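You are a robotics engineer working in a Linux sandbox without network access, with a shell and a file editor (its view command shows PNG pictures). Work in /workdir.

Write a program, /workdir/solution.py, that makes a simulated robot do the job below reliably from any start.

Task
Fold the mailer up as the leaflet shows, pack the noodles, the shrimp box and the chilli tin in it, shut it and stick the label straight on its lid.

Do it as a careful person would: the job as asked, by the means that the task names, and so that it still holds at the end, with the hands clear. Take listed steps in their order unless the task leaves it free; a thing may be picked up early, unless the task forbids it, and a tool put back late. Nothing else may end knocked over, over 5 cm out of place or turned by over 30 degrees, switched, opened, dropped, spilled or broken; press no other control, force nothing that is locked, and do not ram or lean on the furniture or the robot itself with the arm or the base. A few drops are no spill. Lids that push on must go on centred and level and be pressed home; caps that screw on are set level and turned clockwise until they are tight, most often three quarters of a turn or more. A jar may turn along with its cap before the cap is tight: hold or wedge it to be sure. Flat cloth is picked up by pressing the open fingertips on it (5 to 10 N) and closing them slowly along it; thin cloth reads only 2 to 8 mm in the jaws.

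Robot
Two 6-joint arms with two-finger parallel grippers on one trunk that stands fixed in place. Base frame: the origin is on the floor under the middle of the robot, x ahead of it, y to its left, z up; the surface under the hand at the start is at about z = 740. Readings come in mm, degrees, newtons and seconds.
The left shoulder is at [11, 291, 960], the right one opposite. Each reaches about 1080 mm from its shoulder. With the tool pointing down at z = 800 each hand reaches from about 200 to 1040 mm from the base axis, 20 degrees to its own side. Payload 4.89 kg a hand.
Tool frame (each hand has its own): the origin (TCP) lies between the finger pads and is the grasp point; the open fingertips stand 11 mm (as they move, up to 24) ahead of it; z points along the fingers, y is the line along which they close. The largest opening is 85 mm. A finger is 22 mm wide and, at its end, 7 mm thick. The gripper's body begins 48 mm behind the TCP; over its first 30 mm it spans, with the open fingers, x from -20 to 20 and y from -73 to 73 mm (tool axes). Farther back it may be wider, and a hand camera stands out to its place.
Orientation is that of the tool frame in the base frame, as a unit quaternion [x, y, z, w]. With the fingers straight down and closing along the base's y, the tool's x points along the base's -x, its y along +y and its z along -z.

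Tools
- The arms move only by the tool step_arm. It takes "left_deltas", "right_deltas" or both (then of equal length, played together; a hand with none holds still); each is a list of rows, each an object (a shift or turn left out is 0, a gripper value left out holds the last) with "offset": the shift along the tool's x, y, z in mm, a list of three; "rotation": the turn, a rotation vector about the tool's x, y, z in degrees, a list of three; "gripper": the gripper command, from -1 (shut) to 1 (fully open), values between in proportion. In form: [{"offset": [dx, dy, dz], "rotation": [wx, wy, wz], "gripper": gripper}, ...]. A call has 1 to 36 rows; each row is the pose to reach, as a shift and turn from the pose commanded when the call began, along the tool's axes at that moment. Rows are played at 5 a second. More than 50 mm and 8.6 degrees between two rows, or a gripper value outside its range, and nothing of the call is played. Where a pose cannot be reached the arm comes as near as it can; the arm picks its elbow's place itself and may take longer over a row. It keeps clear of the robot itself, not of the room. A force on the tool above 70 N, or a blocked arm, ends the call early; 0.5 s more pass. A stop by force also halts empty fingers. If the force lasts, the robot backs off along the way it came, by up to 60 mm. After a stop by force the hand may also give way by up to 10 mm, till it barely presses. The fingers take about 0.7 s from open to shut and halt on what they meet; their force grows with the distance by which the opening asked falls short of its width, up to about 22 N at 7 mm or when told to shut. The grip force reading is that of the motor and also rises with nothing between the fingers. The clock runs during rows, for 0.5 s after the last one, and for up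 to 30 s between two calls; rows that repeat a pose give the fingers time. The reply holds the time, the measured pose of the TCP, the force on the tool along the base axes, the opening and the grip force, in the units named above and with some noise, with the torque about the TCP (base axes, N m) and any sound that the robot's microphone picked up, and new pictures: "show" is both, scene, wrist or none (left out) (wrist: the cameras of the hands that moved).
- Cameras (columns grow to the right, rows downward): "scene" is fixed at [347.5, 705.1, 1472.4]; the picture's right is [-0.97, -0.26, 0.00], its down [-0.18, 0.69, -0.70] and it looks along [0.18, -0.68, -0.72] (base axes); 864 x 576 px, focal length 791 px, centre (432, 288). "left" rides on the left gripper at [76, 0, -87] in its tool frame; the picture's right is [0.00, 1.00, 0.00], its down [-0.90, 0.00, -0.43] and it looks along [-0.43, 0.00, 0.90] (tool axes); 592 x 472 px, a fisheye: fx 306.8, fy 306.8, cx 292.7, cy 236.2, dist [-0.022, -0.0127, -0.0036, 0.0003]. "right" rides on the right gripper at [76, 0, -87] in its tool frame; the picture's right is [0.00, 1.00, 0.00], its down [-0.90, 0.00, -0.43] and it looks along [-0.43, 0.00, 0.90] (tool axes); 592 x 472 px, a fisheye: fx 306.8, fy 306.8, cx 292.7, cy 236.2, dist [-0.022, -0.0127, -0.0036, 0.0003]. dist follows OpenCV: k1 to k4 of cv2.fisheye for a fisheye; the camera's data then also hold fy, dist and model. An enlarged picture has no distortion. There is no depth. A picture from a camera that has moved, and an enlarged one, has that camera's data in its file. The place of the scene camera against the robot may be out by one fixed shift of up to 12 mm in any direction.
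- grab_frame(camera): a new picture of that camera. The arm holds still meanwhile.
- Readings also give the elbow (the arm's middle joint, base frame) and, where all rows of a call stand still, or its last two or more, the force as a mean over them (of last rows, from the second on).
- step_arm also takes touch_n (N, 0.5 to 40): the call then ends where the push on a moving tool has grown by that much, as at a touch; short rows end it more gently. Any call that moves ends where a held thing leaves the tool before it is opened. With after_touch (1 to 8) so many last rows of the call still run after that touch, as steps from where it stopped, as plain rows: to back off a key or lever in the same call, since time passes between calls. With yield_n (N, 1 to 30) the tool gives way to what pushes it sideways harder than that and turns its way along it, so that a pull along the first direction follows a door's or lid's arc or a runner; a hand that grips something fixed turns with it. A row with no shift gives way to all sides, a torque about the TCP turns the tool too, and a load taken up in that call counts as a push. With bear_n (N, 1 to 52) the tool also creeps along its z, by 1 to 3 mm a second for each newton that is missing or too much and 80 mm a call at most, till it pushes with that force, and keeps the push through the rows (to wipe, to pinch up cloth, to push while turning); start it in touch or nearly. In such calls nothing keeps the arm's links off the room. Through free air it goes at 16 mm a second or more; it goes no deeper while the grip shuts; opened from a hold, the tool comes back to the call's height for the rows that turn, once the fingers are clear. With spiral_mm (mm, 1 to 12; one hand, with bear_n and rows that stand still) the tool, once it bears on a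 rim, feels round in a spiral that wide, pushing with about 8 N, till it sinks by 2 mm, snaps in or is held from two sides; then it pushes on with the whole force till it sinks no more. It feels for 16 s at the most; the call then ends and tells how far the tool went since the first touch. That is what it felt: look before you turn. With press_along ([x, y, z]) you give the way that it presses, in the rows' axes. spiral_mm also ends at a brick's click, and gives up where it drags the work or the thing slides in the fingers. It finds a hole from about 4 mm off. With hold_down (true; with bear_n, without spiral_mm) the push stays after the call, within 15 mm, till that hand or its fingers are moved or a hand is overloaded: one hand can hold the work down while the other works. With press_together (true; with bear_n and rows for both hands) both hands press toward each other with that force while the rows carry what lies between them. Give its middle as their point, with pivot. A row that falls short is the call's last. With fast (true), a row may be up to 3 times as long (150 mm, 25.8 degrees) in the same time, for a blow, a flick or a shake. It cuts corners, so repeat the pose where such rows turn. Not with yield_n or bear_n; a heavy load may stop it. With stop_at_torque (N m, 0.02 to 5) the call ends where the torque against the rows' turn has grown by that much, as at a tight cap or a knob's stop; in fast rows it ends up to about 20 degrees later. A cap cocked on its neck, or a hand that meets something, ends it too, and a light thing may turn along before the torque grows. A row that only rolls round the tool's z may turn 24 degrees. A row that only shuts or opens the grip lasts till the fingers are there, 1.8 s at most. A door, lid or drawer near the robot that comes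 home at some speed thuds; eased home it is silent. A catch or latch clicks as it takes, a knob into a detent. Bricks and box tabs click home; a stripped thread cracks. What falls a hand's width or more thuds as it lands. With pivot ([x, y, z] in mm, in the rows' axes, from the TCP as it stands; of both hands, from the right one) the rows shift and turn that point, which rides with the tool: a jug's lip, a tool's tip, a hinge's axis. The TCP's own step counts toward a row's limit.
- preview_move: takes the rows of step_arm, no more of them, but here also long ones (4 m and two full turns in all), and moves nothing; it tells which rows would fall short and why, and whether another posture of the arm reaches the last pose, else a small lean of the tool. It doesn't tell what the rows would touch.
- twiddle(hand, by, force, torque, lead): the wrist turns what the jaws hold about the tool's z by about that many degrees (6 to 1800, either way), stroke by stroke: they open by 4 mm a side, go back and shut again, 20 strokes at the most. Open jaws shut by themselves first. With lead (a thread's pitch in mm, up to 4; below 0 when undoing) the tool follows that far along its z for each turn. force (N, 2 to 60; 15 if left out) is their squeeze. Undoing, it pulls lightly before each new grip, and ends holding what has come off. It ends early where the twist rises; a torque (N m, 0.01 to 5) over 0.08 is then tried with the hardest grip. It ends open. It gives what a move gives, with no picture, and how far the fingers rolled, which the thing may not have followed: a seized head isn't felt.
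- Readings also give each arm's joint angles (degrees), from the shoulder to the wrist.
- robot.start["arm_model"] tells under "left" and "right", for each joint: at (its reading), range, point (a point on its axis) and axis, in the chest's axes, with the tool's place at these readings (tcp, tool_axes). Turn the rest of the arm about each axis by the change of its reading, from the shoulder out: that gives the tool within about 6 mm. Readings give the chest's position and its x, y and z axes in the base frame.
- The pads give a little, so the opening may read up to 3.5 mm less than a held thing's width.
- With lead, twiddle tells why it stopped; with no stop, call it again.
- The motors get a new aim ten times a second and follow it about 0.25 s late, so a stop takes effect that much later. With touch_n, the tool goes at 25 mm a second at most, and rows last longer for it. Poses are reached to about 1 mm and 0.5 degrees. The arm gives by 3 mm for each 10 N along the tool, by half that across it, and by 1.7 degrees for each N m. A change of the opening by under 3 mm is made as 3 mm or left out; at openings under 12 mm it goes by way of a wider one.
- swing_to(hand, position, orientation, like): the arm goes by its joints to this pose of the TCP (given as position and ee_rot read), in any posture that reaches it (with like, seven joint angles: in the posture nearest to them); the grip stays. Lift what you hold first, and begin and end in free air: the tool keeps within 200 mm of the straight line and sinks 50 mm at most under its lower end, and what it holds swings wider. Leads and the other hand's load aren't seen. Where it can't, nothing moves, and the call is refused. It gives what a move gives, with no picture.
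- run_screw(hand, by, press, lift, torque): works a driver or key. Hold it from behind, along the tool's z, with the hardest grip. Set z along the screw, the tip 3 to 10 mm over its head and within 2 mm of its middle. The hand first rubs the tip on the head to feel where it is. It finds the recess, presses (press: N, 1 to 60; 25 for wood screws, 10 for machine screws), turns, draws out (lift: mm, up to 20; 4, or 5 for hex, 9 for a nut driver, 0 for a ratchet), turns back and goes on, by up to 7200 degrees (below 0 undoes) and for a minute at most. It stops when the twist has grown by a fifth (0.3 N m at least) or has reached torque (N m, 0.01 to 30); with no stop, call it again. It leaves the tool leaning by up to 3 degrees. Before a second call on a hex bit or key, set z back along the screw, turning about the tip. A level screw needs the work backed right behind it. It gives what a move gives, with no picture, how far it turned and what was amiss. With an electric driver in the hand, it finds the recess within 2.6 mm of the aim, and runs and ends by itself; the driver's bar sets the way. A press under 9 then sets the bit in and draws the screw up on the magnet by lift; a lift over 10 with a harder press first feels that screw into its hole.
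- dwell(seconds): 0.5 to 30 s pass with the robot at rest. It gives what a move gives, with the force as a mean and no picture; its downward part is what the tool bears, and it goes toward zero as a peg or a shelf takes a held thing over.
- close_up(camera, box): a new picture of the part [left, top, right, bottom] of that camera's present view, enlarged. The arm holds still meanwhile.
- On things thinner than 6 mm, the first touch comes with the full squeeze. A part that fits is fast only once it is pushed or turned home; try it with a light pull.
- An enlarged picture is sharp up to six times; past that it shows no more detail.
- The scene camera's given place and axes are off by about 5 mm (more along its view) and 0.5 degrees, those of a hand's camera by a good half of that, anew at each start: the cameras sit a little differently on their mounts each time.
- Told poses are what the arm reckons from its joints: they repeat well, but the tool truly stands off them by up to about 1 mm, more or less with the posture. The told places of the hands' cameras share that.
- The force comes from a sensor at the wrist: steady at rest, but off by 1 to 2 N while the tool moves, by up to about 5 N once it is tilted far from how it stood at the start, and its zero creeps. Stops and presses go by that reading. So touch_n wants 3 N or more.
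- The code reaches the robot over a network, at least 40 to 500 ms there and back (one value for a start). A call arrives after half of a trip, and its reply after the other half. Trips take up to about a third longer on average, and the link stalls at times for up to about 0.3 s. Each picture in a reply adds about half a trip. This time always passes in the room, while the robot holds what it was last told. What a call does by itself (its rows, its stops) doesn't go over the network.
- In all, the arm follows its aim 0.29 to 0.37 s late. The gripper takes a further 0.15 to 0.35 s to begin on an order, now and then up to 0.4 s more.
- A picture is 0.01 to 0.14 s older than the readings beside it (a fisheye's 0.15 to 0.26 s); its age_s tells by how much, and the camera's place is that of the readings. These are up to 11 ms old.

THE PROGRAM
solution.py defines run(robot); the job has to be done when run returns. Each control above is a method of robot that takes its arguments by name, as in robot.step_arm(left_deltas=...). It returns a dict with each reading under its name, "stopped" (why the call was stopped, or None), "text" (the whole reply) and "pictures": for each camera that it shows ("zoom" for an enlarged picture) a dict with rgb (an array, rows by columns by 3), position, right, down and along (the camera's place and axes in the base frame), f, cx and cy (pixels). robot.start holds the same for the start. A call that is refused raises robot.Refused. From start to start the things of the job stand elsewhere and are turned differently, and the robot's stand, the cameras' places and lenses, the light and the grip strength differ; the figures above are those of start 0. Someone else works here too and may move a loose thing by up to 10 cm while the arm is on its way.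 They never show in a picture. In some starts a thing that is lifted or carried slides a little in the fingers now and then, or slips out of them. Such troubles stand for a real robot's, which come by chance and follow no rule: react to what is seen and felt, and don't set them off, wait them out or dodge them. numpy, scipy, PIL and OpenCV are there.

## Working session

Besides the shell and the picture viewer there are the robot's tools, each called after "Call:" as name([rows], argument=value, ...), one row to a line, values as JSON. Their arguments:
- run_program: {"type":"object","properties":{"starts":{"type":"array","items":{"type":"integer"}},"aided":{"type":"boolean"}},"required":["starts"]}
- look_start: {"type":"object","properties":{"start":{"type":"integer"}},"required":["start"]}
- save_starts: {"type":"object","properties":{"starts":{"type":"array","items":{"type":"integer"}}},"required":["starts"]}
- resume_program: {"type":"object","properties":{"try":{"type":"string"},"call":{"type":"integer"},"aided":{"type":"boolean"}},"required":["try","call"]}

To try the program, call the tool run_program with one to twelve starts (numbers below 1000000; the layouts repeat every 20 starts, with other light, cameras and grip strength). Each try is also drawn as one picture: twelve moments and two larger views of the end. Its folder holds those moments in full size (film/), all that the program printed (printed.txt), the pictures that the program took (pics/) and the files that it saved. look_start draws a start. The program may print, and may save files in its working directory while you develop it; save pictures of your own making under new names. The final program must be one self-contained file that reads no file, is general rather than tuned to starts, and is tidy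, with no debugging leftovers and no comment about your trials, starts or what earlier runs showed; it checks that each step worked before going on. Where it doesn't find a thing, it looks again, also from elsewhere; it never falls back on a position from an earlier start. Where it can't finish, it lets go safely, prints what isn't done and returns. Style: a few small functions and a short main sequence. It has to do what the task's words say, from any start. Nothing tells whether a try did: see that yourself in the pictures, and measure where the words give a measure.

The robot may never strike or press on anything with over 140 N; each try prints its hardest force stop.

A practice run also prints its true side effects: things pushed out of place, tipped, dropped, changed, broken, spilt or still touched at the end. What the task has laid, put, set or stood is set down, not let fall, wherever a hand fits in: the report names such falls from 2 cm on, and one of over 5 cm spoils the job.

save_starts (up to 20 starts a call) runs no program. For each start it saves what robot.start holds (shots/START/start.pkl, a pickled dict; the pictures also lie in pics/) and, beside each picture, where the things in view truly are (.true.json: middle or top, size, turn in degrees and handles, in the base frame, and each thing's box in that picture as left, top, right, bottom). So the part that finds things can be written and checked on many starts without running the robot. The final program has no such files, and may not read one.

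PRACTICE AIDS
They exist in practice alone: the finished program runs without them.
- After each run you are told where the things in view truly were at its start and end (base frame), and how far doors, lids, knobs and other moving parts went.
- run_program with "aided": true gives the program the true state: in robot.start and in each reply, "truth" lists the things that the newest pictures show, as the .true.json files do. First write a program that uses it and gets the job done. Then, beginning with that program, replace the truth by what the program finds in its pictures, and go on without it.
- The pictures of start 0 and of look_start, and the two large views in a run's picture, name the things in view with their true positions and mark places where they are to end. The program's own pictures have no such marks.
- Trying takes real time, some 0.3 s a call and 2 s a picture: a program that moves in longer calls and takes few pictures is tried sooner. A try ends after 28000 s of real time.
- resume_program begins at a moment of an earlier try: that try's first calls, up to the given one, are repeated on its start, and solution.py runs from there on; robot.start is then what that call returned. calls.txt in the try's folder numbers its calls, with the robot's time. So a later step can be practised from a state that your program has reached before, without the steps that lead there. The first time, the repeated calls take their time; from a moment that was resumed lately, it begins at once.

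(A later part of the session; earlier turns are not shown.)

```bash
cd /workdir && cat lid.py label.py exp_sides.py; ls runs; ls runs/031_start0 runs/048_start0
```

```text
def steady(b, B, s, force=25):
    "Presses the box down by the top of a side wall."
    h = side_name(s); R = tilted(0, s * 25, s * Y)
    at = lambda z, v=103: B @ pose(np.array([-18, s * v, z]) - 19 * R[:, 2], R)
    b.fly(**{h: at(125, 135)}, grip=60)
    b.go(h, at(85)); b.go(h, at(68), touch_n=4, step=3)
    press(b, h, force, hold_down=True)

def wing_pose(s, w, lid=0, clear=0.0, spot=(48, 50)):
    R = tilted(0, s * 60, s * Y)
    P = placed(side_name(s) + ' lid wing', {'back wall': 90, 'lid': lid, side_name(s) + ' lid wing': w})
    p = apply(P, [134.5 + spot[0], s * (87 + spot[1]), -1.5 - clear])
    front = np.interp(w, [0, 45, 90, 100], [42.5, 39, 36.5, 30])
    return pose(p + front * X + 11 * R[:, 0] - 19 * R[:, 2], R)

def fold_wing(b, B, s):
    h = side_name(s); at = lambda *a, **k: B @ wing_pose(s, *a, **k)
    S = at(0, 0, 8)
    b.fly(**{h: shift(S, -70 * S[:3, 2])}, grip=60); b.go(h, S); show2(b, B, 'behind')
    for ws in ((10, 20, 30), (40, 50, 60), (70, 80, 90)):
        b.go(h, [at(w, np.interp(w, [0, 20, 50, 90], [0, 7, 7, 2]), spot=(np.interp(w, [40, 90], [48, 55]), np.interp(w, [40, 90], [50, 42]))) for w in ws]); show2(b, B, ws[-1])
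    R = tilted(0, s * 60, s * Y)
    G = lambda v, u=58.5: B @ pose(np.array([u, s * v, 128]) - 19 * R[:, 2], R)
    b.go(h, [G(80, 50), G(68, 55), G(58)], step=15); show2(b, B, 'in')
    b.go(h, G(58), grip=0, hold=3); show2(b, B, 'pinched'); print(b.last[h + '_grip_width'])
    b.go(h, G(58), grip=70, hold=1)
    b.go(h, [G(75, 50), G(110, 45), shift(G(170, 45), 40 * Z)], step=30); show2(b, B, 'free')

def show2(b, B, t, cams=('scene',)):
    snd = [l for l in b.last['text'].split('\n') if 'heard' in l]; b.truth = {}
    for c in cams: b.look(c)
    m = b.truth.get('mailer', {})
    print(t, *snd, 'L', fb(B, b, 'left'), 'R', fb(B, b, 'right'), {k: v for k, v in b.angles('lid', 'flap', 'front wall', 'back wall').items()}, m.get('centre'), m.get('yaw'), m.get('tilt'))

CUP = 60

def finger_on(R, p, n, front=True):
    "Pose in which the tip of the hand's front or rear finger touches a plane, of normal n, at p."
    k = np.sign(R[0, 1]) * (-1 if front else 1)
    corners = np.array([[x * a, k * y, w] for x, y, w in ((11, -3.25, 0), (11, 3.25, 0), (7, 9.25, -6)) for a in (-1, 1)]) @ R.T
    return pose(p - (corners @ n).min() * n - R @ [0, k * (CUP / 2 + 3.25), reach_of(CUP)], R)

def flap_pose(s, alpha, phi, lean, d, clear=0.0):
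    P = placed('tuck flap', {'back wall': 90, 'lid': 90 - alpha, 'tuck flap': phi})
    return finger_on(tilted(-lean, 4 * s, s * Y), apply(P, [254.5 + d, s * 25, -1.5 - clear]), -P[:3, 2])

def lid_pose(s, alpha, a, lean, clear=0.0):
    P = placed('lid', {'back wall': 90, 'lid': 90 - alpha})
    return finger_on(tilted(-lean, 4 * s, s * Y), apply(P, [134.5 + a, s * 25, -1.5 - clear]), -P[:3, 2], front=False)

def flap_grip(s, alpha, phi):
    P = placed('tuck flap', {'back wall': 90, 'lid': 90 - alpha, 'tuck flap': phi})
    R = axes(-rot(P[:3, 2], s * 15) @ P[:3, 0], s * Y)
    return pose(apply(P, [254.5 + 38, s * 10, 0]) - 24 * R[:, 2], R)

def crease_flap(b, B, s):
    h = side_name(s); at = lambda *a: B @ flap_grip(s, *a)
    G = at(90, 0)
    over(b, h, shift(G, -50 * G[:3, 2]), z=1060, grip=50)
    b.go(h, G, step=25); b.go(h, G, grip=0, hold=3); show2(b, B, 'flap pinched')
    for ph in ((7, 14, 21, 28), (35, 42, 49, 56), (63, 70, 77, 82)):
        b.go(h, [at(90 + min(p / 3, 20), p) for p in ph]); show2(b, B, ph[-1])
    b.go(h, [at(100, 65), at(92, 55)])
    let_go(b, h, 40, 60); show2(b, B, 'creased')

TUCK = ((92, 48, 3, 52), (88, 64, 8, 52), (82, 80, 15, 51), (74, 95, 24, 49), (65, 107, 30, 47), (55, 114, 31, 45), (45, 118, 28, 43), (36, 119, 24, 42), (29, 116, 20, 41), (23, 110, 18, 40))
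def shut(b, B, s):
    h = side_name(s); at = lambda *a, **k: B @ flap_pose(s, *a, **k)
    S = at(92, 38, 0, 52, 15)
    over(b, h, S, z=1040, grip=CUP); show2(b, B, 'behind')
    for path in (TUCK[:3], TUCK[3:6], TUCK[6:8], TUCK[8:9], TUCK[9:]):
        b.go(h, [at(*p) for p in path], step=8); show2(b, B, path[-1])
    L = lambda *a: B @ lid_pose(s, *a)
    for path in (((19, 78, 21),), ((12, 90, 21),), ((6, 100, 21), (2, 104, 21))):
        b.go(h, [L(*p) for p in path], step=8); show2(b, B, path[-1])
    press(b, h, 12); show2(b, B, 'pressed')
    rise(b, h, 90); b.wait(2); show2(b, B, 'free', ('scene', h))
def label_grip(dip):
    "The left hand, dipped by this angle, with its tips at the origin."
    R = tilted(dip - 90, 0, Y)
    return pose(-24 * R[:, 2], R)
def run(robot):
    b=Bot(robot)
    B=frame((410.2,-4),-2.0); R1=leaning(X+Y,35,-Y)
    def P(t,R,spot,c=0): return B@against('tuck flap',{'back wall':t},spot,R,(spot[0],83),c)
    for t in (152,157,162):
        b.move(left=P(t,R1,(117,-10)),hold=3,step=4); show(b,B,t)
    b.move(left=[P(t,mix(R1,leaning(X+Y*.5,55,-Y),(150-t)/40),(117,-10)) for t in range(150,79,-5)])
    b.move(left=shift(b.cmd['left'],B[:3,:3]@[60,40,80])); rise(b,'right',120)
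    B=true_box(b,('left','right','scene')); A={'front wall':81.7,**b.angles()}
    G=B@front_grip('left',45,A['front wall'],30); over(b,'left',shift(G,-70*G[:3,2])); pinch(b,'left',G)
    W={'front wall':88,'back wall':85}
    for s in (-1,1):
        h,g=side_name(s),side_name(-s)
        grip=front_grip(g,-45*s,W['front wall'],30)
        if s>0:
            pinch(b,g,B@front_grip(g,-45*s,91,30)); let_go(b,h)
            B=shift(B,(0,-100,0))
        b.go(g,shift(B@grip,-Z),step=20)
        fold_ear(b,B,s,1,W,-6); fold_ear(b,B,s,-1,W,-20)
        raise_side(b,B,s,grip)
        if s<0: nudge_lid(b,B,s)
        show(b,B,'raised')
        roll_side(b,B,s)
        W={'front wall':89,'back wall':91}
    let_go(b,'right'); true_box(b,('left','right','scene'))
002_start0
003_start0
004_start0
005_start0
006_start0
007_start0
008_start0
009_start0
010_start0
011_start0
012_start0
013_start0
014_start0
015_start0
016_start0
017_start0
018_start0
019_start0
020_start0
021_start0
022_start0
023_start0
024_start0
025_start0
026_start0
027_start0
028_start0
029_start0
030_start0
031_start0
032_start0
033_start0
034_start0
035_start0
036_start0
037_start0
038_start0
039_start0
040_start0
041_start0
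042_start0
043_start0
044_start0
045_start0
046_start0
047_start0
048_start0
runs/031_start0:
calls.txt
film
film.png
pics
printed.txt
solution.py

runs/048_start0:
calls.txt
film
film.png
pics
printed.txt
solution.py
```

```bash
cd /workdir && for r in 016 017 031 032; do echo "=== $r"; awk '/^def run/{p=1} p' runs/${r}_start0/solution.py; echo '--- printed'; cut -c1-220 runs/${r}_start0/printed.txt | head -40; done
```

```text
=== 016
def run(robot):
    b=Bot(robot); B=frame((443,-2),-3.3)
    hold(b,'left',B,(35,20),leaning(X,0,Y),85,10)
    R=b.cmd['left'][:3,:3]
    b.move(left=shift(b.cmd['left'],(-52,0,0)),step=8,bear_n=10,press_along=(R.T@-Z).tolist()); print(inb(B,b,'left',(0,0,11)),fb(B,b,'left'))
    rise(b,'left',60)
    B=true_box(b,('left','scene'))
    hold(b,'left',B,(48,20),leaning(X,20,X),85,20)
    R=leaning(-X,18,X); name='front wall'
    P=lambda th,c=0:B@against(name,{name:th},(-118,-30),R,(-134.5,-30),c)
    b.fly(right=shift(P(0),(-8,0,130)),grip=0); b.move(right=shift(P(0),(-8,0,30))); b.move(right=shift(P(0),(-8,0,-3)),step=4,touch_n=8)
    b.move(right=[P(t) for t in range(0,131,5)])
    for th in (135,140,145,150,155):
        b.move(right=P(th),hold=3); b.look('left'); print(th,fb(B,b,'right'),b.angles())
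    b.move(right=[P(t) for t in range(150,59,-10)]); rise(b,'right')
    true_box(b,('left','scene'))
--- printed
[-14.3  17.2   1.9] [ 4.   1.  10.6]
box [405.6  -3.4] -2.5 tilt 0 {}
135 [-3.3 -0.   0.5] {'back wall': 2.9, 'left outer wall': 0.7, 'front wall': 132.2, 'right outer wall': 0.7, 'left front ear': -1.4, 'right front ear': -1.4}
140 [-5.2  0.3  2.2] {'back wall': 2.8, 'left outer wall': 0.6, 'front wall': 137.0, 'right outer wall': 0.6, 'left front ear': -4.4, 'right front ear': -4.4}
145 [-7.2 -0.5  2.9] {'back wall': 2.7, 'left outer wall': 0.6, 'front wall': 141.2, 'right outer wall': 0.6, 'left front ear': -13.2, 'right front ear': -13.2}
150 [-7.6 -0.7  5.5] {'back wall': 2.7, 'left outer wall': 0.6, 'front wall': 145.0, 'right outer wall': 0.6, 'left front ear': -22.7, 'right front ear': -22.7}
155 [-8.5 -1.2  7.9] {'back wall': 2.7, 'left outer wall': 0.6, 'front wall': 150.3, 'right outer wall': 0.6, 'left front ear': -40.1, 'right front ear': -40.1}
box [410.4  -4. ] -1.9 tilt 0 {'back wall': 2.7, 'front wall': 86.7, 'left outer wall': 0.6, 'left front ear': -17.2, 'right outer wall': 0.6, 'right front ear': -17.2}
=== 017
def run(robot):
    b=Bot(robot); rise(b,'left',120)
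    B=true_box(b,('left','scene')); fw=b.angles()['front wall']
    hold(b,'left',B,(100,30),leaning(X+Y,25,X+Y),0,20)
    G=pinch_front(b,'right',B,-40,fw)
    g=np.linalg.inv(B)@G; hinge=np.array([-61.3,0,1.5])
    def up(t):
        return B@shift(g,apply(turned(np.eye(4),(61.3,0,1.5),Y,t),hinge)-hinge)
    for t in (10,20,30,42):
        b.move(right=[up(t-5),up(t)],hold=3); print(t,fb(B,b,'right'),fb(B,b,'left'))
    b.look('scene'); print(b.angles(),b.truth['mailer'])
    b.move(right=[up(t) for t in (38,34,30,26)]); b.move(left=shift(b.cmd["left"],(0,0,120))); b.move(right=[up(t) for t in range(25,-1,-5)],hold=2); print(fb(B,b,"right")); let_go(b,"right")
    B=true_box(b,('left','scene')); a0=b.angles()['back wall']
    hold(b,'right',B,(0,-215),leaning(-Y,8,-Y),85,25)
    R0=leaning(Y,55,-Y); R1=leaning(X+Y,35,-Y)
    def P(t,R,spot,c=0): return B@against('tuck flap',{'back wall':t},spot,R,(spot[0],83),c)
    S=P(a0-3,R0,(285,65))
    b.fly(left=shift(S,B[:3,:3]@[0,45,120]),grip=0); b.move(left=[shift(S,B[:3,:3]@[0,45,10]),S],step=20)
    b.move(left=[P(t,R0,(285,65)) for t in np.arange(a0,100,5)],hold=3); print(fb(B,b,'left')); b.look('scene'); print(b.angles())
    path=[P(100+25*s,mix(R0,R1,s),(285,65-15*s)) for s in np.linspace(0,1,8)]
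    path+=[P(125+7*s,R1,(285-168*s,50-60*s)) for s in np.linspace(0,1,8)]
    b.move(left=path,hold=3); print(fb(B,b,'left')); b.look('scene'); print(b.angles())
    for t in (140,146,152):
        b.move(left=P(t,R1,(117,-10)),hold=3,step=4); print(t,fb(B,b,'left')); b.look('scene'); print(b.angles())
    b.move(left=[P(t,mix(R1,leaning(X+Y*.5,55,-Y),(150-t)/40),(117,-10)) for t in range(150,79,-5)])
    b.move(left=shift(b.cmd['left'],B[:3,:3]@[60,40,80])); rise(b,'right',120)
    true_box(b,('left','right','scene'))
--- printed
box [409.2  -4. ] -2.0 tilt 3 {'back wall': 2.6, 'front wall': 86.6, 'right front ear': -17.2, 'left front ear': -17.2}
pinch 2.8 [ 1.1  0.9 -0.1]
10 [ 2.3  0.7 -2.2] [-6.   1.1 19.5]
20 [ 3.2  0.9 -4.3] [-5.8  1.1 19.8]
30 [ 2.7  0.4 -5. ] [-3.8  1.9 19.3]
42 [ 1.8  0.7 -5.8] [-4.3  1.7 20.5]
{'back wall': 39.3, 'front wall': 44.5, 'right front ear': -17.2, 'left outer wall': 0.6, 'left front ear': -17.2, 'lid': 2.8} {'name': 'mailer', 'centre': [425.0, -5.0, 786.0], 'size': [196.0, 123.0, 3.0], 'yaw': -92.0,
[0.4 0.3 0.3]
box [410.2  -4. ] -2.0 tilt 13 {'front wall': 81.7, 'right front ear': -17.2, 'back wall': 12.9, 'left front ear': -17.2}
[-0.4  1.1  0.1]
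{'front wall': 81.7, 'right front ear': -17.2, 'back wall': 12.7, 'right outer wall': 2.3, 'lid': 9.4, 'left front ear': -17.2, 'right wall top': 1.5, 'right inner wall': 1.3, 'right back ear': -1.0, 'tuck flap': 0.6}
[ 0.6 -0.6  1.3]
{'front wall': 81.7, 'right front ear': -17.2, 'back wall': 128.6, 'lid': 1.1, 'left front ear': -17.2, 'right back ear': -1.1, 'tuck flap': 0.6}
140 [ 2.4 -0.2  1.9]
{'front wall': 81.7, 'right front ear': -17.2, 'back wall': 135.9, 'left back ear': -1.9, 'lid': 1.1, 'left front ear': -17.2, 'right back ear': -2.0, 'tuck flap': 0.6}
146 [ 3.3 -0.3  6.6]
{'front wall': 81.7, 'right front ear': -17.2, 'back wall': 140.2, 'left back ear': -7.6, 'lid': 1.0, 'left front ear': -17.2, 'right back ear': -7.6, 'tuck flap': 0.6}
152 [ 6.4  0.4 10.4]
{'front wall': 81.7, 'right front ear': -17.2, 'back wall': 144.3, 'left back ear': -16.8, 'lid': 1.1, 'left front ear': -17.2, 'right back ear': -16.8, 'tuck flap': 0.6}
box [407.3  -3.9] -1.8 tilt 0 {'lid': 1.0, 'tuck flap': 0.6, 'right back ear': -5.1, 'back wall': 80.7, 'right front ear': -17.2}
=== 031
def run(robot):
    b=Bot(robot)
    B=frame((410.2,-4),-2.0); R1=leaning(X+Y,35,-Y)
    def P(t,R,spot,c=0): return B@against('tuck flap',{'back wall':t},spot,R,(spot[0],83),c)
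    for t in (152,157,162):
        b.move(left=P(t,R1,(117,-10)),hold=3,step=4); show(b,B,t)
    b.move(left=[P(t,mix(R1,leaning(X+Y*.5,55,-Y),(150-t)/40),(117,-10)) for t in range(150,79,-5)])
    b.move(left=shift(b.cmd['left'],B[:3,:3]@[60,40,80])); rise(b,'right',120)
    B=true_box(b,('left','right','scene')); A={'front wall':81.7,**b.angles()}
    G=B@front_grip('left',45,A['front wall'],30); over(b,'left',shift(G,-70*G[:3,2])); pinch(b,'left',G)
    W={'front wall':88,'back wall':85}
    for s in (-1,1):
        h,g=side_name(s),side_name(-s)
        grip=front_grip(g,-45*s,W['front wall'],30)
        if s>0:
            pinch(b,g,B@front_grip(g,-45*s,91,30)); let_go(b,h)
            B=shift(B,(0,-100,0))
        b.go(g,shift(B@grip,-Z),step=20)
        fold_ear(b,B,s,1,W,-6); fold_ear(b,B,s,-1,W,-20)
        raise_side(b,B,s,grip)
        if s<0: nudge_lid(b,B,s)
        show(b,B,'raised')
        roll_side(b,B,s)
        W={'front wall':89,'back wall':91}
    let_go(b,'right'); true_box(b,('left','right','scene'))
--- printed
152 L [ 17.4 -10.2  37.4] [ 7.1 -0.1 12.1] R [   0.7 -213.1   -9.7] [-3.2 -0.3 24.3] Bwall=145.1 Fwall=81.7
157 L [ 15.3 -10.1  34.5] [ 7.7 -2.3 17. ] R [   0.7 -213.1   -9.7] [-3.1 -0.1 24.6] Bwall=149.0 Fwall=81.7
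162 L [ 13.6 -10.2  31.6] [ 9.2 -4.9 21.4] R [   0.7 -213.1   -9.7] [-2.8  0.2 24.5] Bwall=152.4 Fwall=78.3
box [407.3  -3.9] -1.8 tilt 0 {'tuck flap': 0.6, 'back wall': 88.7, 'right back ear': -19.7, 'right front ear': -17.2}
pinch 2.8 [-0.4  0.4  0.7]
raised L [-62.4  45.3  47.8] [-1.1 -0.2  3.6] R [ -10.1 -130.5  126.3] [-1.2 -0.8 -0.3] Fwall=88.2 ROwall=74.0 Bwall=86.0
opened L [-62.2  45.9  47.7] [-0.8  2.7  2.7] R [  -2.7 -107.7  104.2] [-0.5 -1.6  0.8] RIwall=13.8 RWtop=23.9 Fwall=88.2 ROwall=90.3
rolled L [-62.2  45.2  47.7] [-0.9 -0.9  2.1] R [ 21.8 -94.7  28.9] [-2.5  0.7  1.4] ROwall=89.9 RWtop=98.9 RIwall=38.6 Fwall=88.1 Bwall=86.0
loose L [-58.2  41.3  48.1] [  3.6 -13.5  -1.3] R [ 20.3 -90.7  29.9] [-6.3 13.3  2.2] RIwall=66.2 ROwall=89.3 RWtop=96.5 Fwall=91.0 Bwall=86.0
bear L [-58.2  41.3  48. ] [  3.8 -13.1  -2.2] R [ 22.5 -89.7  24.7] [-3.4 13.4 14.4] RIwall=67.1 ROwall=89.3 RWtop=95.9 Fwall=90.9 Bwall=86.0
shut L [-58.4  41.3  48. ] [  3.2 -12.9  -2.1] R [ 22.4 -90.1  24.7] [-3.4  9.7 16.6] RIwall=75.1 ROwall=89.2 RWtop=90.0 Fwall=90.8 Bwall=86.0
press L [-58.5  41.4  48. ] [  4.1 -13.4  -3. ] R [ 22.2 -90.1  18.9] [-5.9 10.3 46.9] RIwall=80.9 ROwall=89.2 RWtop=85.9 Fwall=90.7 Bwall=86.0
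loose L [-59.9  42.9  48.2] [-1.8 -7.5  2.7] R [ 17.6 -96.   22.9] [-2.   7.  -0.7] ROwall=89.3 RIwall=94.6 RWtop=76.5 Fwall=90.9 Bwall=86.0
bear L [-59.4  43.   47.6] [ 0.1 -7.9  0.4] R [ 18.  -95.5  20.1] [-0.9  4.9 19.2] ROwall=89.3 RIwall=94.6 RWtop=76.5 Fwall=91.0 Bwall=86.0
shut L [-59.8  42.8  47.7] [-1.7 -7.9  0.5] R [ 17.5 -97.2  20.3] [-3.8  5.2 19.8] RIwall=109.7 ROwall=90.0 RWtop=70.4 Fwall=91.0 Bwall=85.9
press heard: click, click L [-60.9  43.   47.5] [-3.5 -6.7  1.4] R [ 17.8 -97.2  17.9] [-3.3  1.8 42.2] RIwall=90.0 ROwall=89.7 RWtop=90.3 Fwall=91.1 Bwall=87.9
up L [-59.4  44.8  47.9] [-0.7 -0.4  0.7] R [ 13.4 -98.   93.8] [-1.4 -0.2 -0.4] RWtop=91.5 Fwall=91.1 ROwall=89.6 RIwall=87.9
pinch 2.8 [0.5 0.4 0.7]
raised L [-10.  130.3 126.6] [-1.3  1.2 -0.5] R [-62.5 -45.   47.4] [-0.6 -0.2  3.7] LIwall=6.7 Fwall=89.2 RWtop=91.5 LWtop=7.3 RIwall=87.9 ROwall=89.6 LOwall=74.0
opened L [ -2.2 108.3 103.3] [-0.4  1.6  0.7] R [-62.4 -45.1  47.4] [-0.5 -0.6  4.3] LIwall=12.4 LWtop=28.8 Fwall=89.2 RWtop=91.5 RIwall=87.9 ROwall=89.6 LOwall=90.3
rolled L [21.8 94.5 29.1] [-1.6 -0.7  1.3] R [-62.3 -44.6  47.4] [-0.2  0.6  3.4] LOwall=89.5 LWtop=98.7 LIwall=34.6 Fwall=89.2 RWtop=91.5 RIwall=87.9 ROwall=89.6
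loose L [21.4 92.7 28.9] [-2.1 -6.4 -0.3] R [-58.9 -43.2  47.5] [0.9 6.5 2.6] LIwall=65.7 LOwall=89.3 LWtop=96.9 Fwall=90.9 RWtop=91.5 RIwall=88.0 ROwall=89.6 Bwall=89.2
bear L [21.8 92.4 25.6] [-2.2 -3.5 16. ] R [-58.8 -43.2  47.4] [1.2 6.8 2.4] LIwall=66.5 LOwall=89.3 LWtop=96.3 Fwall=90.9 RWtop=91.5 RIwall=88.0 ROwall=89.6 Bwall=89.2
shut L [21.7 92.7 25.5] [-2.6 -2.  16.3] R [-58.8 -43.2  47.4] [1.7 6.7 1.8] LIwall=70.5 LOwall=89.3 LWtop=93.4 Fwall=90.9 RWtop=91.5 RIwall=88.0 ROwall=89.6 Bwall=89.2
press L [22.4 92.3 19.1] [-4.3 -1.  43.5] R [-58.9 -43.3  47.4] [2.2 6.7 1.3] LIwall=79.8 LOwall=90.1 LWtop=85.8 Fwall=90.9 RWtop=91.5 RIwall=88.0 ROwall=89.6 Bwall=89.2
  stopped: stopped in row 3 (left hand): the held thing left the tool; the commanded pose is now the 
loose L [18.1 95.4 20.2] [0.2 0.4 0.3] R [-59.6 -43.9  47.4] [-0.7  0.7  0.7] LIwall=86.2 LOwall=89.2 LWtop=82.1 Fwall=91.0 RWtop=91.5 RIwall=88.0 ROwall=89.6 Bwall=89.2
bear L [17.5 94.7 18.8] [-1.5  0.9 16.6] R [-59.9 -44.   47.3] [-1.4 -0.7 -0.7] LIwall=86.0 LOwall=89.2 LWtop=82.3 Fwall=91.0 RWtop=91.5 RIwall=88.0 ROwall=89.6 Bwall=89.2
shut L [18.4 94.1 19.1] [-2.2  2.7 24.5] R [-59.9 -44.3  47.3] [-3.6 -3.6  4.2] LIwall=89.0 LOwall=89.8 LWtop=79.6 Fwall=91.0 RWtop=91.5 RIwall=88.0 ROwall=89.6 Bwall=89.2
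press L [17.9 94.2 18.1] [ 0.3  6.1 45.8] R [-60.8 -44.2  47.2] [-3.2 -2.8  0.3] LIwall=89.5 LOwall=89.5 LWtop=79.7 Fwall=91.0 RWtop=91.5 RIwall=88.0 ROwall=89.6 Bwall=89.2
loose L [18.9 95.8 22.5] [-0.6 -1.5  0. ] R [-60.  -43.4  47.6] [-1.2  3.2  0.9] LIwall=89.3 LOwall=89.2 LWtop=79.9 Fwall=91.0 RWtop=91.5 RIwall=88.0 ROwall=89.6 Bwall=89.2
bear L [18.6 95.4 19.9] [-2.4  0.3 17.2] R [-60.  -43.4  47.3] [ 0.4  3.6 -2.1] LIwall=89.1 LOwall=89.2 LWtop=80.1 Fwall=91.0 RWtop=91.5 RIwall=88.0 ROwall=89.6 Bwall=89.2
shut L [18.6 95.  20.1] [-0.6 -1.7 15.4] R [-60.  -43.5  47.3] [-0.6  2.8 -0.7] LIwall=94.1 LOwall=89.9 LWtop=76.2 Fwall=91.0 RWtop=91.5 RIwall=88.0 ROwall=89.6 Bwall=89.2
press L [17.8 95.1 19.2] [-3.   4.3 42.1] R [-60.4 -43.5  47.3] [-1.4  0.8  0.4] LIwall=95.5 LOwall=90.0 LWtop=75.4 Fwall=91.0 RWtop=91.5 RIwall=88.0 ROwall=89.6 Bwall=89.2
Traceback (most recent call last):
  File "solution.py", line 343, in run
=== 032
def run(robot):
    b=Bot(robot); s=1; h,g='left','right'
    B=frame((407.3,-103.9),-1.8)
    R = tilted(-30, 0); C = lambda z,w=94.7: B @ pose(np.array([22, s * w, z]) - 24 * R[:, 2], R)
    b.go(g, shift(B @ front_grip(g, -s * 45, 92, 30), -2*Z))
    b.go(h,C(20)); b.go(h,C(20),grip=26,hold=1); show(b,B,'loose')
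    for z,w in ((24,99),(28,102),(32,105),(35,105)):
        b.go(h,C(z,w),hold=1); show(b,B,z)
    b.go(h,C(35,95),grip=0,hold=3); show(b,B,'shut'); print(b.last['left_grip_width'])
    r = press(b, h, 45, hold=10); show(b, B, 'press')
    b.go(h, shift(b.at(h), Z), grip=40, hold=2); rise(b, h, 80); show(b, B, 'up')
--- printed
loose L [21.1 92.3 20.3] [-3.5 -5.7  1.9] R [-59.2 -43.5  47.2] [1.3 6.2 3.5] LOwall=89.3 LWtop=94.9 Fwall=91.0 RWtop=91.5 RIwall=88.0 ROwall=89.6 Bwall=89.2
  stopped: stopped in row 2 (left hand): the held thing left the tool; the commanded pose is now the 
24 L [20.7 95.4 23.3] [-0.3 -2.2  0.4] R [-58.8 -41.8  47.8] [-1.2  2.7  1. ] LOwall=89.2 LWtop=90.3 Fwall=90.9 RWtop=91.5 RIwall=88.0 ROwall=89.6 Bwall=89.2
28 L [21.4 99.9 27.8] [-2.3 -6.5 -1.6] R [-58.2 -40.2  49. ] [0.4 6.9 3.5] LOwall=89.2 LWtop=88.1 Fwall=90.9 RWtop=91.5 RIwall=88.0 ROwall=89.6 Bwall=89.2
32 L [ 21.5 102.3  31.7] [-2.  -6.7 -2.1] R [-58.2 -40.2  49.6] [0.3 6.7 4.6] LOwall=89.2 LWtop=84.3 Fwall=90.9 RWtop=91.5 RIwall=88.0 ROwall=89.6 Bwall=89.2
35 L [ 21.6 103.2  34.5] [-1.  -4.7 -2. ] R [-58.5 -40.5  49.7] [-0.7  6.   5. ] LOwall=89.2 LWtop=83.1 Fwall=90.9 RWtop=91.5 RIwall=88.0 ROwall=89.6 Bwall=89.2
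shut L [23.9 98.4 33.3] [ 2.9  9.3 -0.1] R [-59.5 -45.1  48.6] [-3.7 -8.1  3. ] LOwall=90.0 LWtop=70.3 Fwall=91.0 RWtop=91.5 RIwall=88.0 ROwall=89.6 Bwall=89.2
9.6
press heard: click, click L [23.4 97.5 18.9] [-1.3 14.8 43.4] R [-59.8 -44.9  47.4] [-2.5 -6.7 -1.4] LOwall=90.3 LWtop=91.0 Fwall=91.0 RWtop=91.5 RIwall=88.0 ROwall=89.6 Bwall=89.2
up L [18.2 97.3 93.1] [-0.1  1.  -0.6] R [-58.8 -42.4  48.1] [-0.9 -0.1  0.4] LWtop=91.5 Fwall=91.0 RWtop=91.5 RIwall=88.0 LOwall=89.6 ROwall=89.6
```

```bash
cd /workdir && for r in 034 037 038 047 048; do echo "=== $r"; awk '/^def run/{p=1} p' runs/${r}_start0/solution.py; echo '--- printed'; cut -c1-200 runs/${r}_start0/printed.txt | head -24; done
```

```text
=== 034
def run(robot):
    b=Bot(robot); rise(b,'left',60)
    b.fly(left=pose([380,260,1050],DOWN))
    b.go('right',shift(b.cmd['right'],(30,80,0)),step=20)
    let_go(b,'right')
    b.go('right',high(b.cmd['right'],1000))
    b.fly(right=pose([400,-370,1000],axes(-Z,-Y)),grip=72)
    B=true_box(b,('left','right','scene')); T=dict(b.truth)
    floor=3
    for n in ('noodles','shrimp box','chilli tin'):
        t=T[n]; L,W,H=t['size']; yaw=t['yaw']+90
        R=rot(Z,yaw)@axes(-Z,-Y); top=t['foot_top_z'][1]
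        G=pose(np.array([*t['centre'][:2],top-10+21]),R)
        b.fly(right=high(G,860),grip=72); b.go('right',G,step=30)
        b.go('right',G,grip=W-8,hold=3); print(n,b.last['right_grip_width'],b.last['right_grasp_force'],b.force('right'))
        Rb=tilted(-5,0,-Y); at=lambda h,u=-1,v=0:B@pose(np.array([u,v,h+H-10])-21*Rb[:,2],Rb)
        b.go('right',[high(G,880),at(110,-35,-300),at(110,-35),at(85),at(floor+25)]); print(fb(B,b,'right'))
        r=b.go('right',at(floor+2),touch_n=4,step=4,show='both'); print(r['stopped'],inb(B,b,'right',(0,0,21)),fb(B,b,'right'))
        b.go('right',b.cmd['right'],grip=W+6,hold=2); print(fb(B,b,'right'))
        b.go('right',[at(85),at(110,-35)])
        floor+=H
        true_box(b,('right','scene')); print({k:(v['centre'],v['yaw'],v['tilt']) for k,v in b.truth.items() if k in ('noodles','shrimp box','chilli tin')})
        b.go('right',at(110,-35,-300))
--- printed
box [439. -19.] -1.2 tilt 0 {'right lid wing': 1.3, 'left wall top': 91.5, 'tuck flap': 0.6, 'right wall top': 91.5, 'left outer wall': 89.6, 'left inner wall': 87.9, 'right outer wall': 89.6}
noodles 50.0 21.6 [-1.   0.7  0.4]
[-1.1  0.6  0.1]
stopped in row 3 (right hand): the force on the tool changed by as much as was asked; the commanded pose now lies on the row's line, as far along as the tool got [-1.1 -0.1 32.5] [-1.2  0.1 -0.3]
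[-1.1 -0.   0. ]
box [437.3 -18.7] -1.4 tilt 0 {'lid': 0.7, 'front wall': 90.3, 'right wall top': 91.5, 'left wall top': 91.5, 'tuck flap': 0.6, 'back wall': 89.5, 'right inner wall': 88.0, 'left front ear': 89.6, 'le
{'noodles': ([438.0, -19.0, 751.0], -91.0, 0), 'shrimp box': ([480.0, -368.0, 758.0], -88.0, 0), 'chilli tin': ([393.0, -381.0, 758.0], -85.0, 0)}
shrimp box 48.8 20.8 [-0.6  0.2  0.7]
[-0.6  0.3  0.1]
stopped in row 6 (right hand): the force on the tool changed by as much as was asked; the commanded pose now lies on the row's line, as far along as the tool got [-0.5  0.2 29. ] [-0.8  0.2  0.5]
[-0.4  0.3  0.6]
box [435.4 -19. ] -0.9 tilt 0 {'lid': -1.2, 'front wall': 89.8, 'right wall top': 91.4, 'left wall top': 91.5, 'tuck flap': 0.6, 'back wall': 89.4, 'right inner wall': 88.0, 'left front ear': 89.6, 'l
{'noodles': ([437.0, -19.0, 751.0], -91.0, 0), 'shrimp box': ([437.0, -18.0, 768.0], -91.0, 0), 'chilli tin': ([393.0, -381.0, 758.0], -85.0, 0)}
chilli tin 53.6 21.5 [-0.6  0.5  0.7]
[-0.8  0.4  0.2]
None [-1.1 -0.6 44.4] [-0.8 -0.1 -0.2]
[-1.1 -0.   0.2]
box [435.4 -19. ] -0.9 tilt 0 {'lid': -1.2, 'front wall': 89.8, 'right wall top': 91.4, 'left wall top': 91.5, 'tuck flap': 0.6, 'back wall': 89.4, 'right inner wall': 88.0, 'left front ear': 89.6, 'l
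{'noodles': ([437.0, -19.0, 751.0], -91.0, 0), 'shrimp box': ([437.0, -18.0, 768.0], -91.0, 0), 'chilli tin': ([438.0, -19.0, 784.0], -91.0, 0)}
=== 037
def run(robot):
    b=Bot(robot); B=frame((439.7,-17.3),-1)
    crease_flap(b,B,1)
    shut(b,B,1)
--- printed
flap pinched L [-0.2 -0.5 -0.4] R [-3.7 -0.4 24.5] {'tuck flap': 0.2, 'right lid wing': 94.6, 'lid': 0.1, 'front wall': 90.6, 'left lid wing': 95.1, 'back wall': 89.9} [440.0, -17.0, 742.0] -91.0 0
28 L [-2.8  1.7  1.7] R [-3.4 -0.6 24.1] {'tuck flap': 23.0, 'right lid wing': 94.6, 'lid': -3.3, 'front wall': 90.6, 'left lid wing': 95.1, 'back wall': 87.0} [440.0, -17.0, 742.0] -91.0 0
56 L [-3.1  0.1  4. ] R [-3.1 -0.3 24.4] {'tuck flap': 51.6, 'right lid wing': 94.6, 'lid': -10.3, 'left lid wing': 95.1, 'front wall': 90.6} [441.0, -17.0, 741.0] -91.0 0
82 L [-3.1  1.2  5. ] R [-3.2 -0.1 23.9] {'tuck flap': 78.6, 'lid': -11.4, 'right lid wing': 94.6, 'left lid wing': 95.1, 'front wall': 90.6} [441.0, -17.0, 741.0] -91.0 0
creased L [-0.9  2.1 -0.4] R [-3.2 -0.6 23.4] {'right lid wing': 94.6, 'tuck flap': 39.4, 'front wall': 90.6, 'lid': 0.4, 'back wall': 89.5} [441.0, -17.0, 742.0] -91.0 0
behind L [-0.2 -0.2 -0.5] R [-2.8 -0.1 24.8] {'tuck flap': 39.4, 'right lid wing': 94.6, 'lid': 0.4, 'front wall': 90.6, 'back wall': 89.5} [441.0, -17.0, 742.0] -91.0 0
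(86, 65, 3) L [-0.3  0.3  0.9] R [-2.6 -0.4 24.3] {'tuck flap': 49.3, 'right lid wing': 94.6, 'lid': 8.1, 'left lid wing': 95.1, 'front wall': 90.6} [441.0, -17.0, 741.0] -91.0 0
(73, 93, 12) L [-1.1 -0.2  3.5] R [-2.5 -0.3 24.4] {'tuck flap': 84.2, 'right lid wing': 94.6, 'lid': 20.0, 'left lid wing': 95.1, 'front wall': 90.6} [441.0, -17.0, 741.0] -91.0 0
(55, 109, 22) L [-1.5 -0.4  3.1] R [-2.4 -0.2 24.4] {'right lid wing': 94.6, 'tuck flap': 104.4, 'lid': 36.3, 'left lid wing': 95.0, 'front wall': 90.6} [441.0, -17.0, 741.0] -91.0 0
(35, 114, 20) L [-3.1  0.1  1.4] R [-2.5 -0.2 24.5] {'right lid wing': 94.6, 'lid': 59.5, 'tuck flap': 108.8, 'left lid wing': 95.0, 'front wall': 90.6} [441.0, -17.0, 741.0] -91.0 0
(26.5, 107, 11) L [-1.3  0.3 -0.2] R [-2.5 -0.5 24.4] {'right lid wing': 94.6, 'lid': 59.0, 'tuck flap': 105.9, 'left lid wing': 95.0, 'front wall': 89.7} [441.0, -17.0, 741.0] -91.0 0
  stopped: stopped in row 5 (right hand): the held thing left the tool; the commanded pose is now the
(12, 70, 11) L [-0.6  0.2  0.8] R [-0.8  0.1  0.8] {'right lid wing': 94.5, 'tuck flap': 71.8, 'lid': 71.8, 'front wall': 89.4, 'left lid wing': 94.9} [429.0, -7.0, 741.0] -85.0 0
(2, 100, 11) L [0.9 0.1 1.8] R [-0.9  0.5  0.4] {'right lid wing': 94.5, 'tuck flap': 60.9, 'lid': 83.0, 'front wall': 89.4, 'left lid wing': 94.8} [402.0, -5.0, 741.0] -81.0 0
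pressed L [ 0.7  2.9 10.7] R [-0.8  0.6  0.2] {'right lid wing': 94.5, 'lid': 86.4, 'tuck flap': 51.3, 'front wall': 90.7, 'left lid wing': 94.8} [402.0, -5.0, 741.0] -81.0 0
free L [-0.3  0.4 -1.4] R [-1.   0.8  0.2] {'tuck flap': 54.6, 'right lid wing': 94.5, 'lid': 51.8, 'left lid wing': 94.8, 'front wall': 90.7, 'back wall': 91.0} [402.0, -5.0, 741.0] -81.0 0
=== 038
def run(robot):
    b=Bot(robot); B=frame((441,-17.3),-1)
    press(b,'right',35,hold_down=True)
    shut(b,B,1)
--- printed
behind L [-0.6 -0.1 -0.6] R [-3.9 -0.3 34.7] {'tuck flap': 39.4, 'right lid wing': 94.6, 'front wall': 90.6, 'lid': 0.4, 'back wall': 89.5} [441.0, -17.0, 742.0] -91.0 0
(82, 80, 15, 51) L [-0.2  0.1  2.1] R [-3.4 -0.5 34.5] {'tuck flap': 68.1, 'right lid wing': 94.6, 'lid': 11.6, 'left lid wing': 95.1, 'front wall': 90.6, 'back wall': 91.0} [441.0, -17.0, 741.0] -91.
(55, 114, 31, 45) L [-1.4 -0.4  2.3] R [-3.3 -0.5 34.2] {'tuck flap': 104.8, 'right lid wing': 94.6, 'lid': 25.6, 'left lid wing': 95.1, 'front wall': 90.6, 'back wall': 91.0} [441.0, -17.0, 741.0] -9
(36, 119, 24, 42) L [-4.5  1.8  3.2] R [-3.1 -0.6 33.8] {'tuck flap': 115.0, 'right lid wing': 94.6, 'lid': 45.4, 'left lid wing': 95.0, 'front wall': 90.5} [441.0, -17.0, 741.0] -91.0 0
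(29, 116, 20, 41) L [-2.   0.2  1.5] R [-3.1 -0.4 33.9] {'right lid wing': 94.6, 'tuck flap': 112.3, 'lid': 53.2, 'left lid wing': 95.0, 'front wall': 90.5} [441.0, -17.0, 741.0] -91.0 0
(23, 110, 18, 40) L [-1.7  0.5  3.9] R [-2.9 -0.2 33.7] {'right lid wing': 94.6, 'tuck flap': 107.0, 'lid': 61.9, 'left lid wing': 95.0, 'front wall': 90.5} [441.0, -17.0, 741.0] -91.0 0
(19, 78, 21) L [2.5 0.4 1.9] R [-3.4 -0.7 33.1] {'right lid wing': 94.6, 'tuck flap': 104.7, 'lid': 67.2, 'front wall': 89.3, 'left lid wing': 95.0} [440.0, -17.0, 741.0] -91.0 0
(12, 90, 21) L [1.2 0.6 0.9] R [-3.6 -0.5 33. ] {'right lid wing': 94.6, 'tuck flap': 101.3, 'front wall': 89.3, 'lid': 75.1, 'left lid wing': 95.0} [440.0, -17.0, 741.0] -91.0 0
(2, 104, 21) L [0.5 0.7 0.6] R [-3.3 -0.7 33. ] {'right lid wing': 94.6, 'tuck flap': 93.9, 'front wall': 89.3, 'lid': 85.5, 'left lid wing': 95.0} [440.0, -17.0, 741.0] -91.0 0
pressed L [-2.1  2.3 11.6] R [-3.6 -0.8 33.1] {'front wall': 89.3, 'tuck flap': 88.1, 'right lid wing': 94.6, 'lid': 91.5, 'left lid wing': 95.0} [440.0, -17.0, 741.0] -91.0 0
free L [-0.2  0.7 -0.9] R [-3.3 -1.1 33.9] {'right lid wing': 94.6, 'lid': 91.4, 'front wall': 89.4, 'tuck flap': 88.2, 'back wall': 90.8, 'left lid wing': 95.0} [440.0, -17.0, 742.0] -91.0 0
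=== 047
def run(robot):
    b=Bot(robot)
    L=pose([519,289,815],rot(Z,-57+90))
    def at(L,r,dip,v=35,d=(0,0,0)):
        G=label_grip(dip); return L@shift(G,np.array([-15.3,v,0])-r*G[:3,2]+d)
    b.fly(left=at(L,60,30,35,(0,0,10)),grip=30)
    b.go('left',[at(L,30,30),at(L,11,30)],step=15,hold=2); F0[0]=b.force('left')
    b.go('left',at(L,11,30),grip=0,hold=3); lab(b,'pinched')
    b.go('left',at(L,11,30,35,(1,-2,14)),step=2); lab(b,'pulled')
    b.go('left',at(L,11,30,35,(1,-2,80)),step=15)
    M=pose([637,-14,743.2],rot(Z,-3)); print('target',M[:3,3])
    up=lambda H: at(M,11,40,35,(61.3-np.sqrt(61.3**2-min(H,49)**2),0,H))
    b.fly(left=up(140)); b.go('left',up(70)); b.wait(1); F0[0]=b.force('left'); lab(b,'over',('left','scene'))
    for H in (54,46,30,15,5,1):
        b.go('left',up(H),step=5,hold=1); lab(b,H)
    b.go('left',[at(M,11,d,35,(0,0,1)) for d in np.linspace(40,75,7)],hold=1); lab(b,'steep',('left','scene'))
    b.go('left',b.cmd['left'],grip=14,hold=3); lab(b,'open',('left','scene'))
    for r in (20,35,60):
        b.go('left',at(M,r,75,35,(0,0,1)),step=5,hold=1); lab(b,('back',r))
    b.go('left',shift(b.cmd['left'],(-30,60,60))); b.wait(2); lab(b,'away',('left','scene'))
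--- printed
pinched  0.4 [0.9 0.9 1.9] [461.9 293.6 832.8] ([520.0, 290.0, 823.0], -57.0, 0, [814.0, 831.0]) ([443.0, -2.0, 741.0], -93.0)
pulled  0.4 [-0.1  0.4  0. ] [464.2 292.8 847. ] ([522.0, 288.0, 830.0], -57.0, 15, [815.0, 845.0]) ([443.0, -2.0, 741.0], -93.0)
target [637.  -14.  743.2]
over  0.4 [0. 0. 0.] [620.7  22.  835.8] ([652.0, -14.0, 798.0], -98.0, 52, [759.0, 837.0]) ([443.0, -2.0, 741.0], -93.0)
54  0.4 [ 0.3 -0.2 -0.3] [621.4  22.1 819.4] ([652.0, -14.0, 782.0], -98.0, 52, [743.0, 821.0]) ([443.0, -2.0, 741.0], -93.0)
46  0.4 [ 0.1  0.  -0.1] [617.8  22.1 811.8] ([651.0, -14.0, 777.0], -95.0, 46, [743.0, 810.0]) ([443.0, -2.0, 741.0], -93.0)
30  0.4 [-0.1  0.3 -0.3] [605.   22.7 795.7] ([643.0, -14.0, 768.0], -94.0, 29, [743.0, 793.0]) ([443.0, -2.0, 741.0], -93.0)
15  0.4 [-0.3  0.1  0. ] [598.8  23.1 780.7] ([639.0, -14.0, 760.0], -93.0, 16, [743.0, 778.0]) ([443.0, -2.0, 741.0], -93.0)
5  0.4 [-0.1  0.2 -0.2] [597.3  23.7 770.2] ([638.0, -13.0, 755.0], -93.0, 7, [743.0, 767.0]) ([443.0, -2.0, 741.0], -93.0)
1  0.4 [-0.2  0.  -0.2] [597.3  23.8 766.8] ([638.0, -13.0, 754.0], -93.0, 0, [744.0, 764.0]) ([443.0, -2.0, 742.0], -93.0)
steep  0.4 [ 0.5 -1.9 -1.4] [614.8  22.5 777.6] ([638.0, -14.0, 758.0], -93.0, 0, [743.0, 773.0]) ([443.0, -3.0, 742.0], -93.0)
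open  14.0 [ 0.5 -1.6 -1. ] [614.8  22.4 777.6] ([636.0, -14.0, 757.0], -93.0, 0, [743.0, 771.0]) ([441.0, -3.0, 741.0], -93.0)
('back', 20)  14.0 [ 0.9 -1.9 -1.5] [612.4  23.1 786. ] ([630.0, -13.0, 764.0], -92.0, 1, [749.0, 779.0]) ([435.0, -4.0, 744.0], -93.0)
('back', 35)  14.0 [ 0.6 -1.5 -1.9] [608.5  23.2 801.1] ([626.0, -13.0, 778.0], -92.0, 4, [762.0, 794.0]) ([431.0, -5.0, 751.0], -92.0)
('back', 60)  14.0 [ 0.4 -1.8 -1.7] [602.   22.8 824.6] ([621.0, -13.0, 801.0], -92.0, 8, [784.0, 818.0]) ([429.0, -5.0, 761.0], -92.0)
away  14.0 [ 0.4 -2.3 -1.1] [571.9  82.9 885. ] ([599.0, 53.0, 858.0], -81.0, 20, [838.0, 879.0]) ([416.0, 24.0, 786.0], -81.0)
=== 048
def run(robot):
    b=Bot(robot); F0[0]=b.force('left')
    def at(L,r,dip,v=35,d=(0,0,0)):
        G=label_grip(dip); return L@shift(G,np.array([-15.3,v,0])-r*G[:3,2]+d)
    M=pose([637,-14,743.2],rot(Z,-3))
    R=tilted(0,-35,-Y)
    P=lambda u,v,h,R=R: M@pose(np.array([u,v,h])-24*R[:,2],R)
    b.fly(right=P(5,-40,100),grip=0); b.go('right',P(5,-5,15)); b.go('right',P(5,-5,0),touch_n=4,step=3); press(b,'right',12,hold_down=True); lab(b,'held')
    b.go('left',[at(M,11,d,35,(0,0,1)) for d in np.linspace(40,55,3)],hold=1)
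    b.go('left',b.cmd['left'],grip=12,hold=3); lab(b,'open')
    for r in (13,15,18,22,28,40,60):
        b.go('left',at(M,r,55,35,(0,0,1)),step=2,hold=1); lab(b,('back',r))
    b.go('left',shift(b.cmd['left'],(-30,120,100))); b.wait(2); lab(b,'away',('left','scene'))
    b.go('right',P(5,-5,25))
    R=tilted(0,-10,-Y)
    for u,v in ((-31,31),(-31,0),(-31,-31)):
        b.go('right',P(u,v,25,R)); b.go('right',P(u,v,0,R),touch_n=8,step=3); b.go('right',P(u,v,25,R)); lab(b,('pressed',u,v),('right',))
    b.go('right',P(0,-100,150,R)); b.wait(3); lab(b,'end',('right','scene'))
--- printed
held  0.4 [ 1.   0.  -0.6] [596.6  23.6 766.3] ([637.0, -13.0, 753.0], -93.0, 0, [743.0, 763.0]) ([442.0, -2.0, 742.0], -93.0)
open  12.0 [ 0.6 -0.8 -0.2] [603.   22.4 772.3] ([638.0, -14.0, 754.0], -93.0, 0, [743.0, 764.0]) ([443.0, -3.0, 742.0], -93.0)
('back', 13)  12.0 [ 0.7 -0.4 -0.6] [601.7  22.1 773.6] ([638.0, -14.0, 753.0], -93.0, 0, [743.0, 764.0]) ([443.0, -3.0, 742.0], -93.0)
('back', 15)  12.0 [ 0.8 -0.5 -0.6] [600.4  23.  775.9] ([638.0, -14.0, 754.0], -93.0, 0, [743.0, 764.0]) ([443.0, -3.0, 742.0], -93.0)
('back', 18)  12.0 [ 0.5 -0.8 -0.7] [598.9  22.6 778.3] ([638.0, -14.0, 754.0], -93.0, 0, [743.0, 764.0]) ([443.0, -3.0, 742.0], -93.0)
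('back', 22)  12.0 [ 0.7 -1.1 -0.6] [596.3  23.1 781.7] ([638.0, -14.0, 754.0], -93.0, 0, [743.0, 764.0]) ([443.0, -3.0, 742.0], -93.0)
('back', 28)  12.0 [-0.2 -1.1  0.6] [593.2  23.6 786.7] ([638.0, -14.0, 753.0], -93.0, 0, [743.0, 764.0]) ([443.0, -3.0, 742.0], -93.0)
('back', 40)  12.0 [ 0.5 -1.2 -0.8] [586.2  23.6 796.3] ([638.0, -14.0, 744.0], -93.0, 0, [743.0, 745.0]) ([443.0, -3.0, 742.0], -93.0)
('back', 60)  12.0 [ 0.5 -0.7 -0.9] [575.1  23.6 812.2] ([638.0, -14.0, 744.0], -93.0, 0, [743.0, 745.0]) ([443.0, -3.0, 742.0], -93.0)
away  12.0 [ 0.6 -0.7 -0.6] [544.6 143.3 913. ] ([638.0, -14.0, 744.0], -93.0, 0, [743.0, 745.0]) ([443.0, -3.0, 742.0], -93.0)
('pressed', -31, 31)  12.0 [ 0.5 -0.9 -0.5] [545.1 143.8 912.9] ([638.0, -14.0, 743.0], -93.0, 0, [743.0, 744.0]) ([443.0, -3.0, 742.0], -93.0)
('pressed', -31, 0)  12.0 [ 0.2 -1.1 -0.5] [545.1 143.9 913. ] ([638.0, -14.0, 743.0], -93.0, 0, [743.0, 744.0]) ([443.0, -3.0, 742.0], -93.0)
('pressed', -31, -31)  12.0 [ 0.4 -0.8 -0.8] [545.1 143.9 913. ] ([638.0, -14.0, 743.0], -93.0, 0, [743.0, 744.0]) ([443.0, -3.0, 742.0], -93.0)
end  12.0 [ 0.3 -0.9 -0.5] [545.1 143.7 913. ] ([638.0, -14.0, 743.0], -93.0, 0, [743.0, 744.0]) ([443.0, -3.0, 742.0], -93.0)
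```

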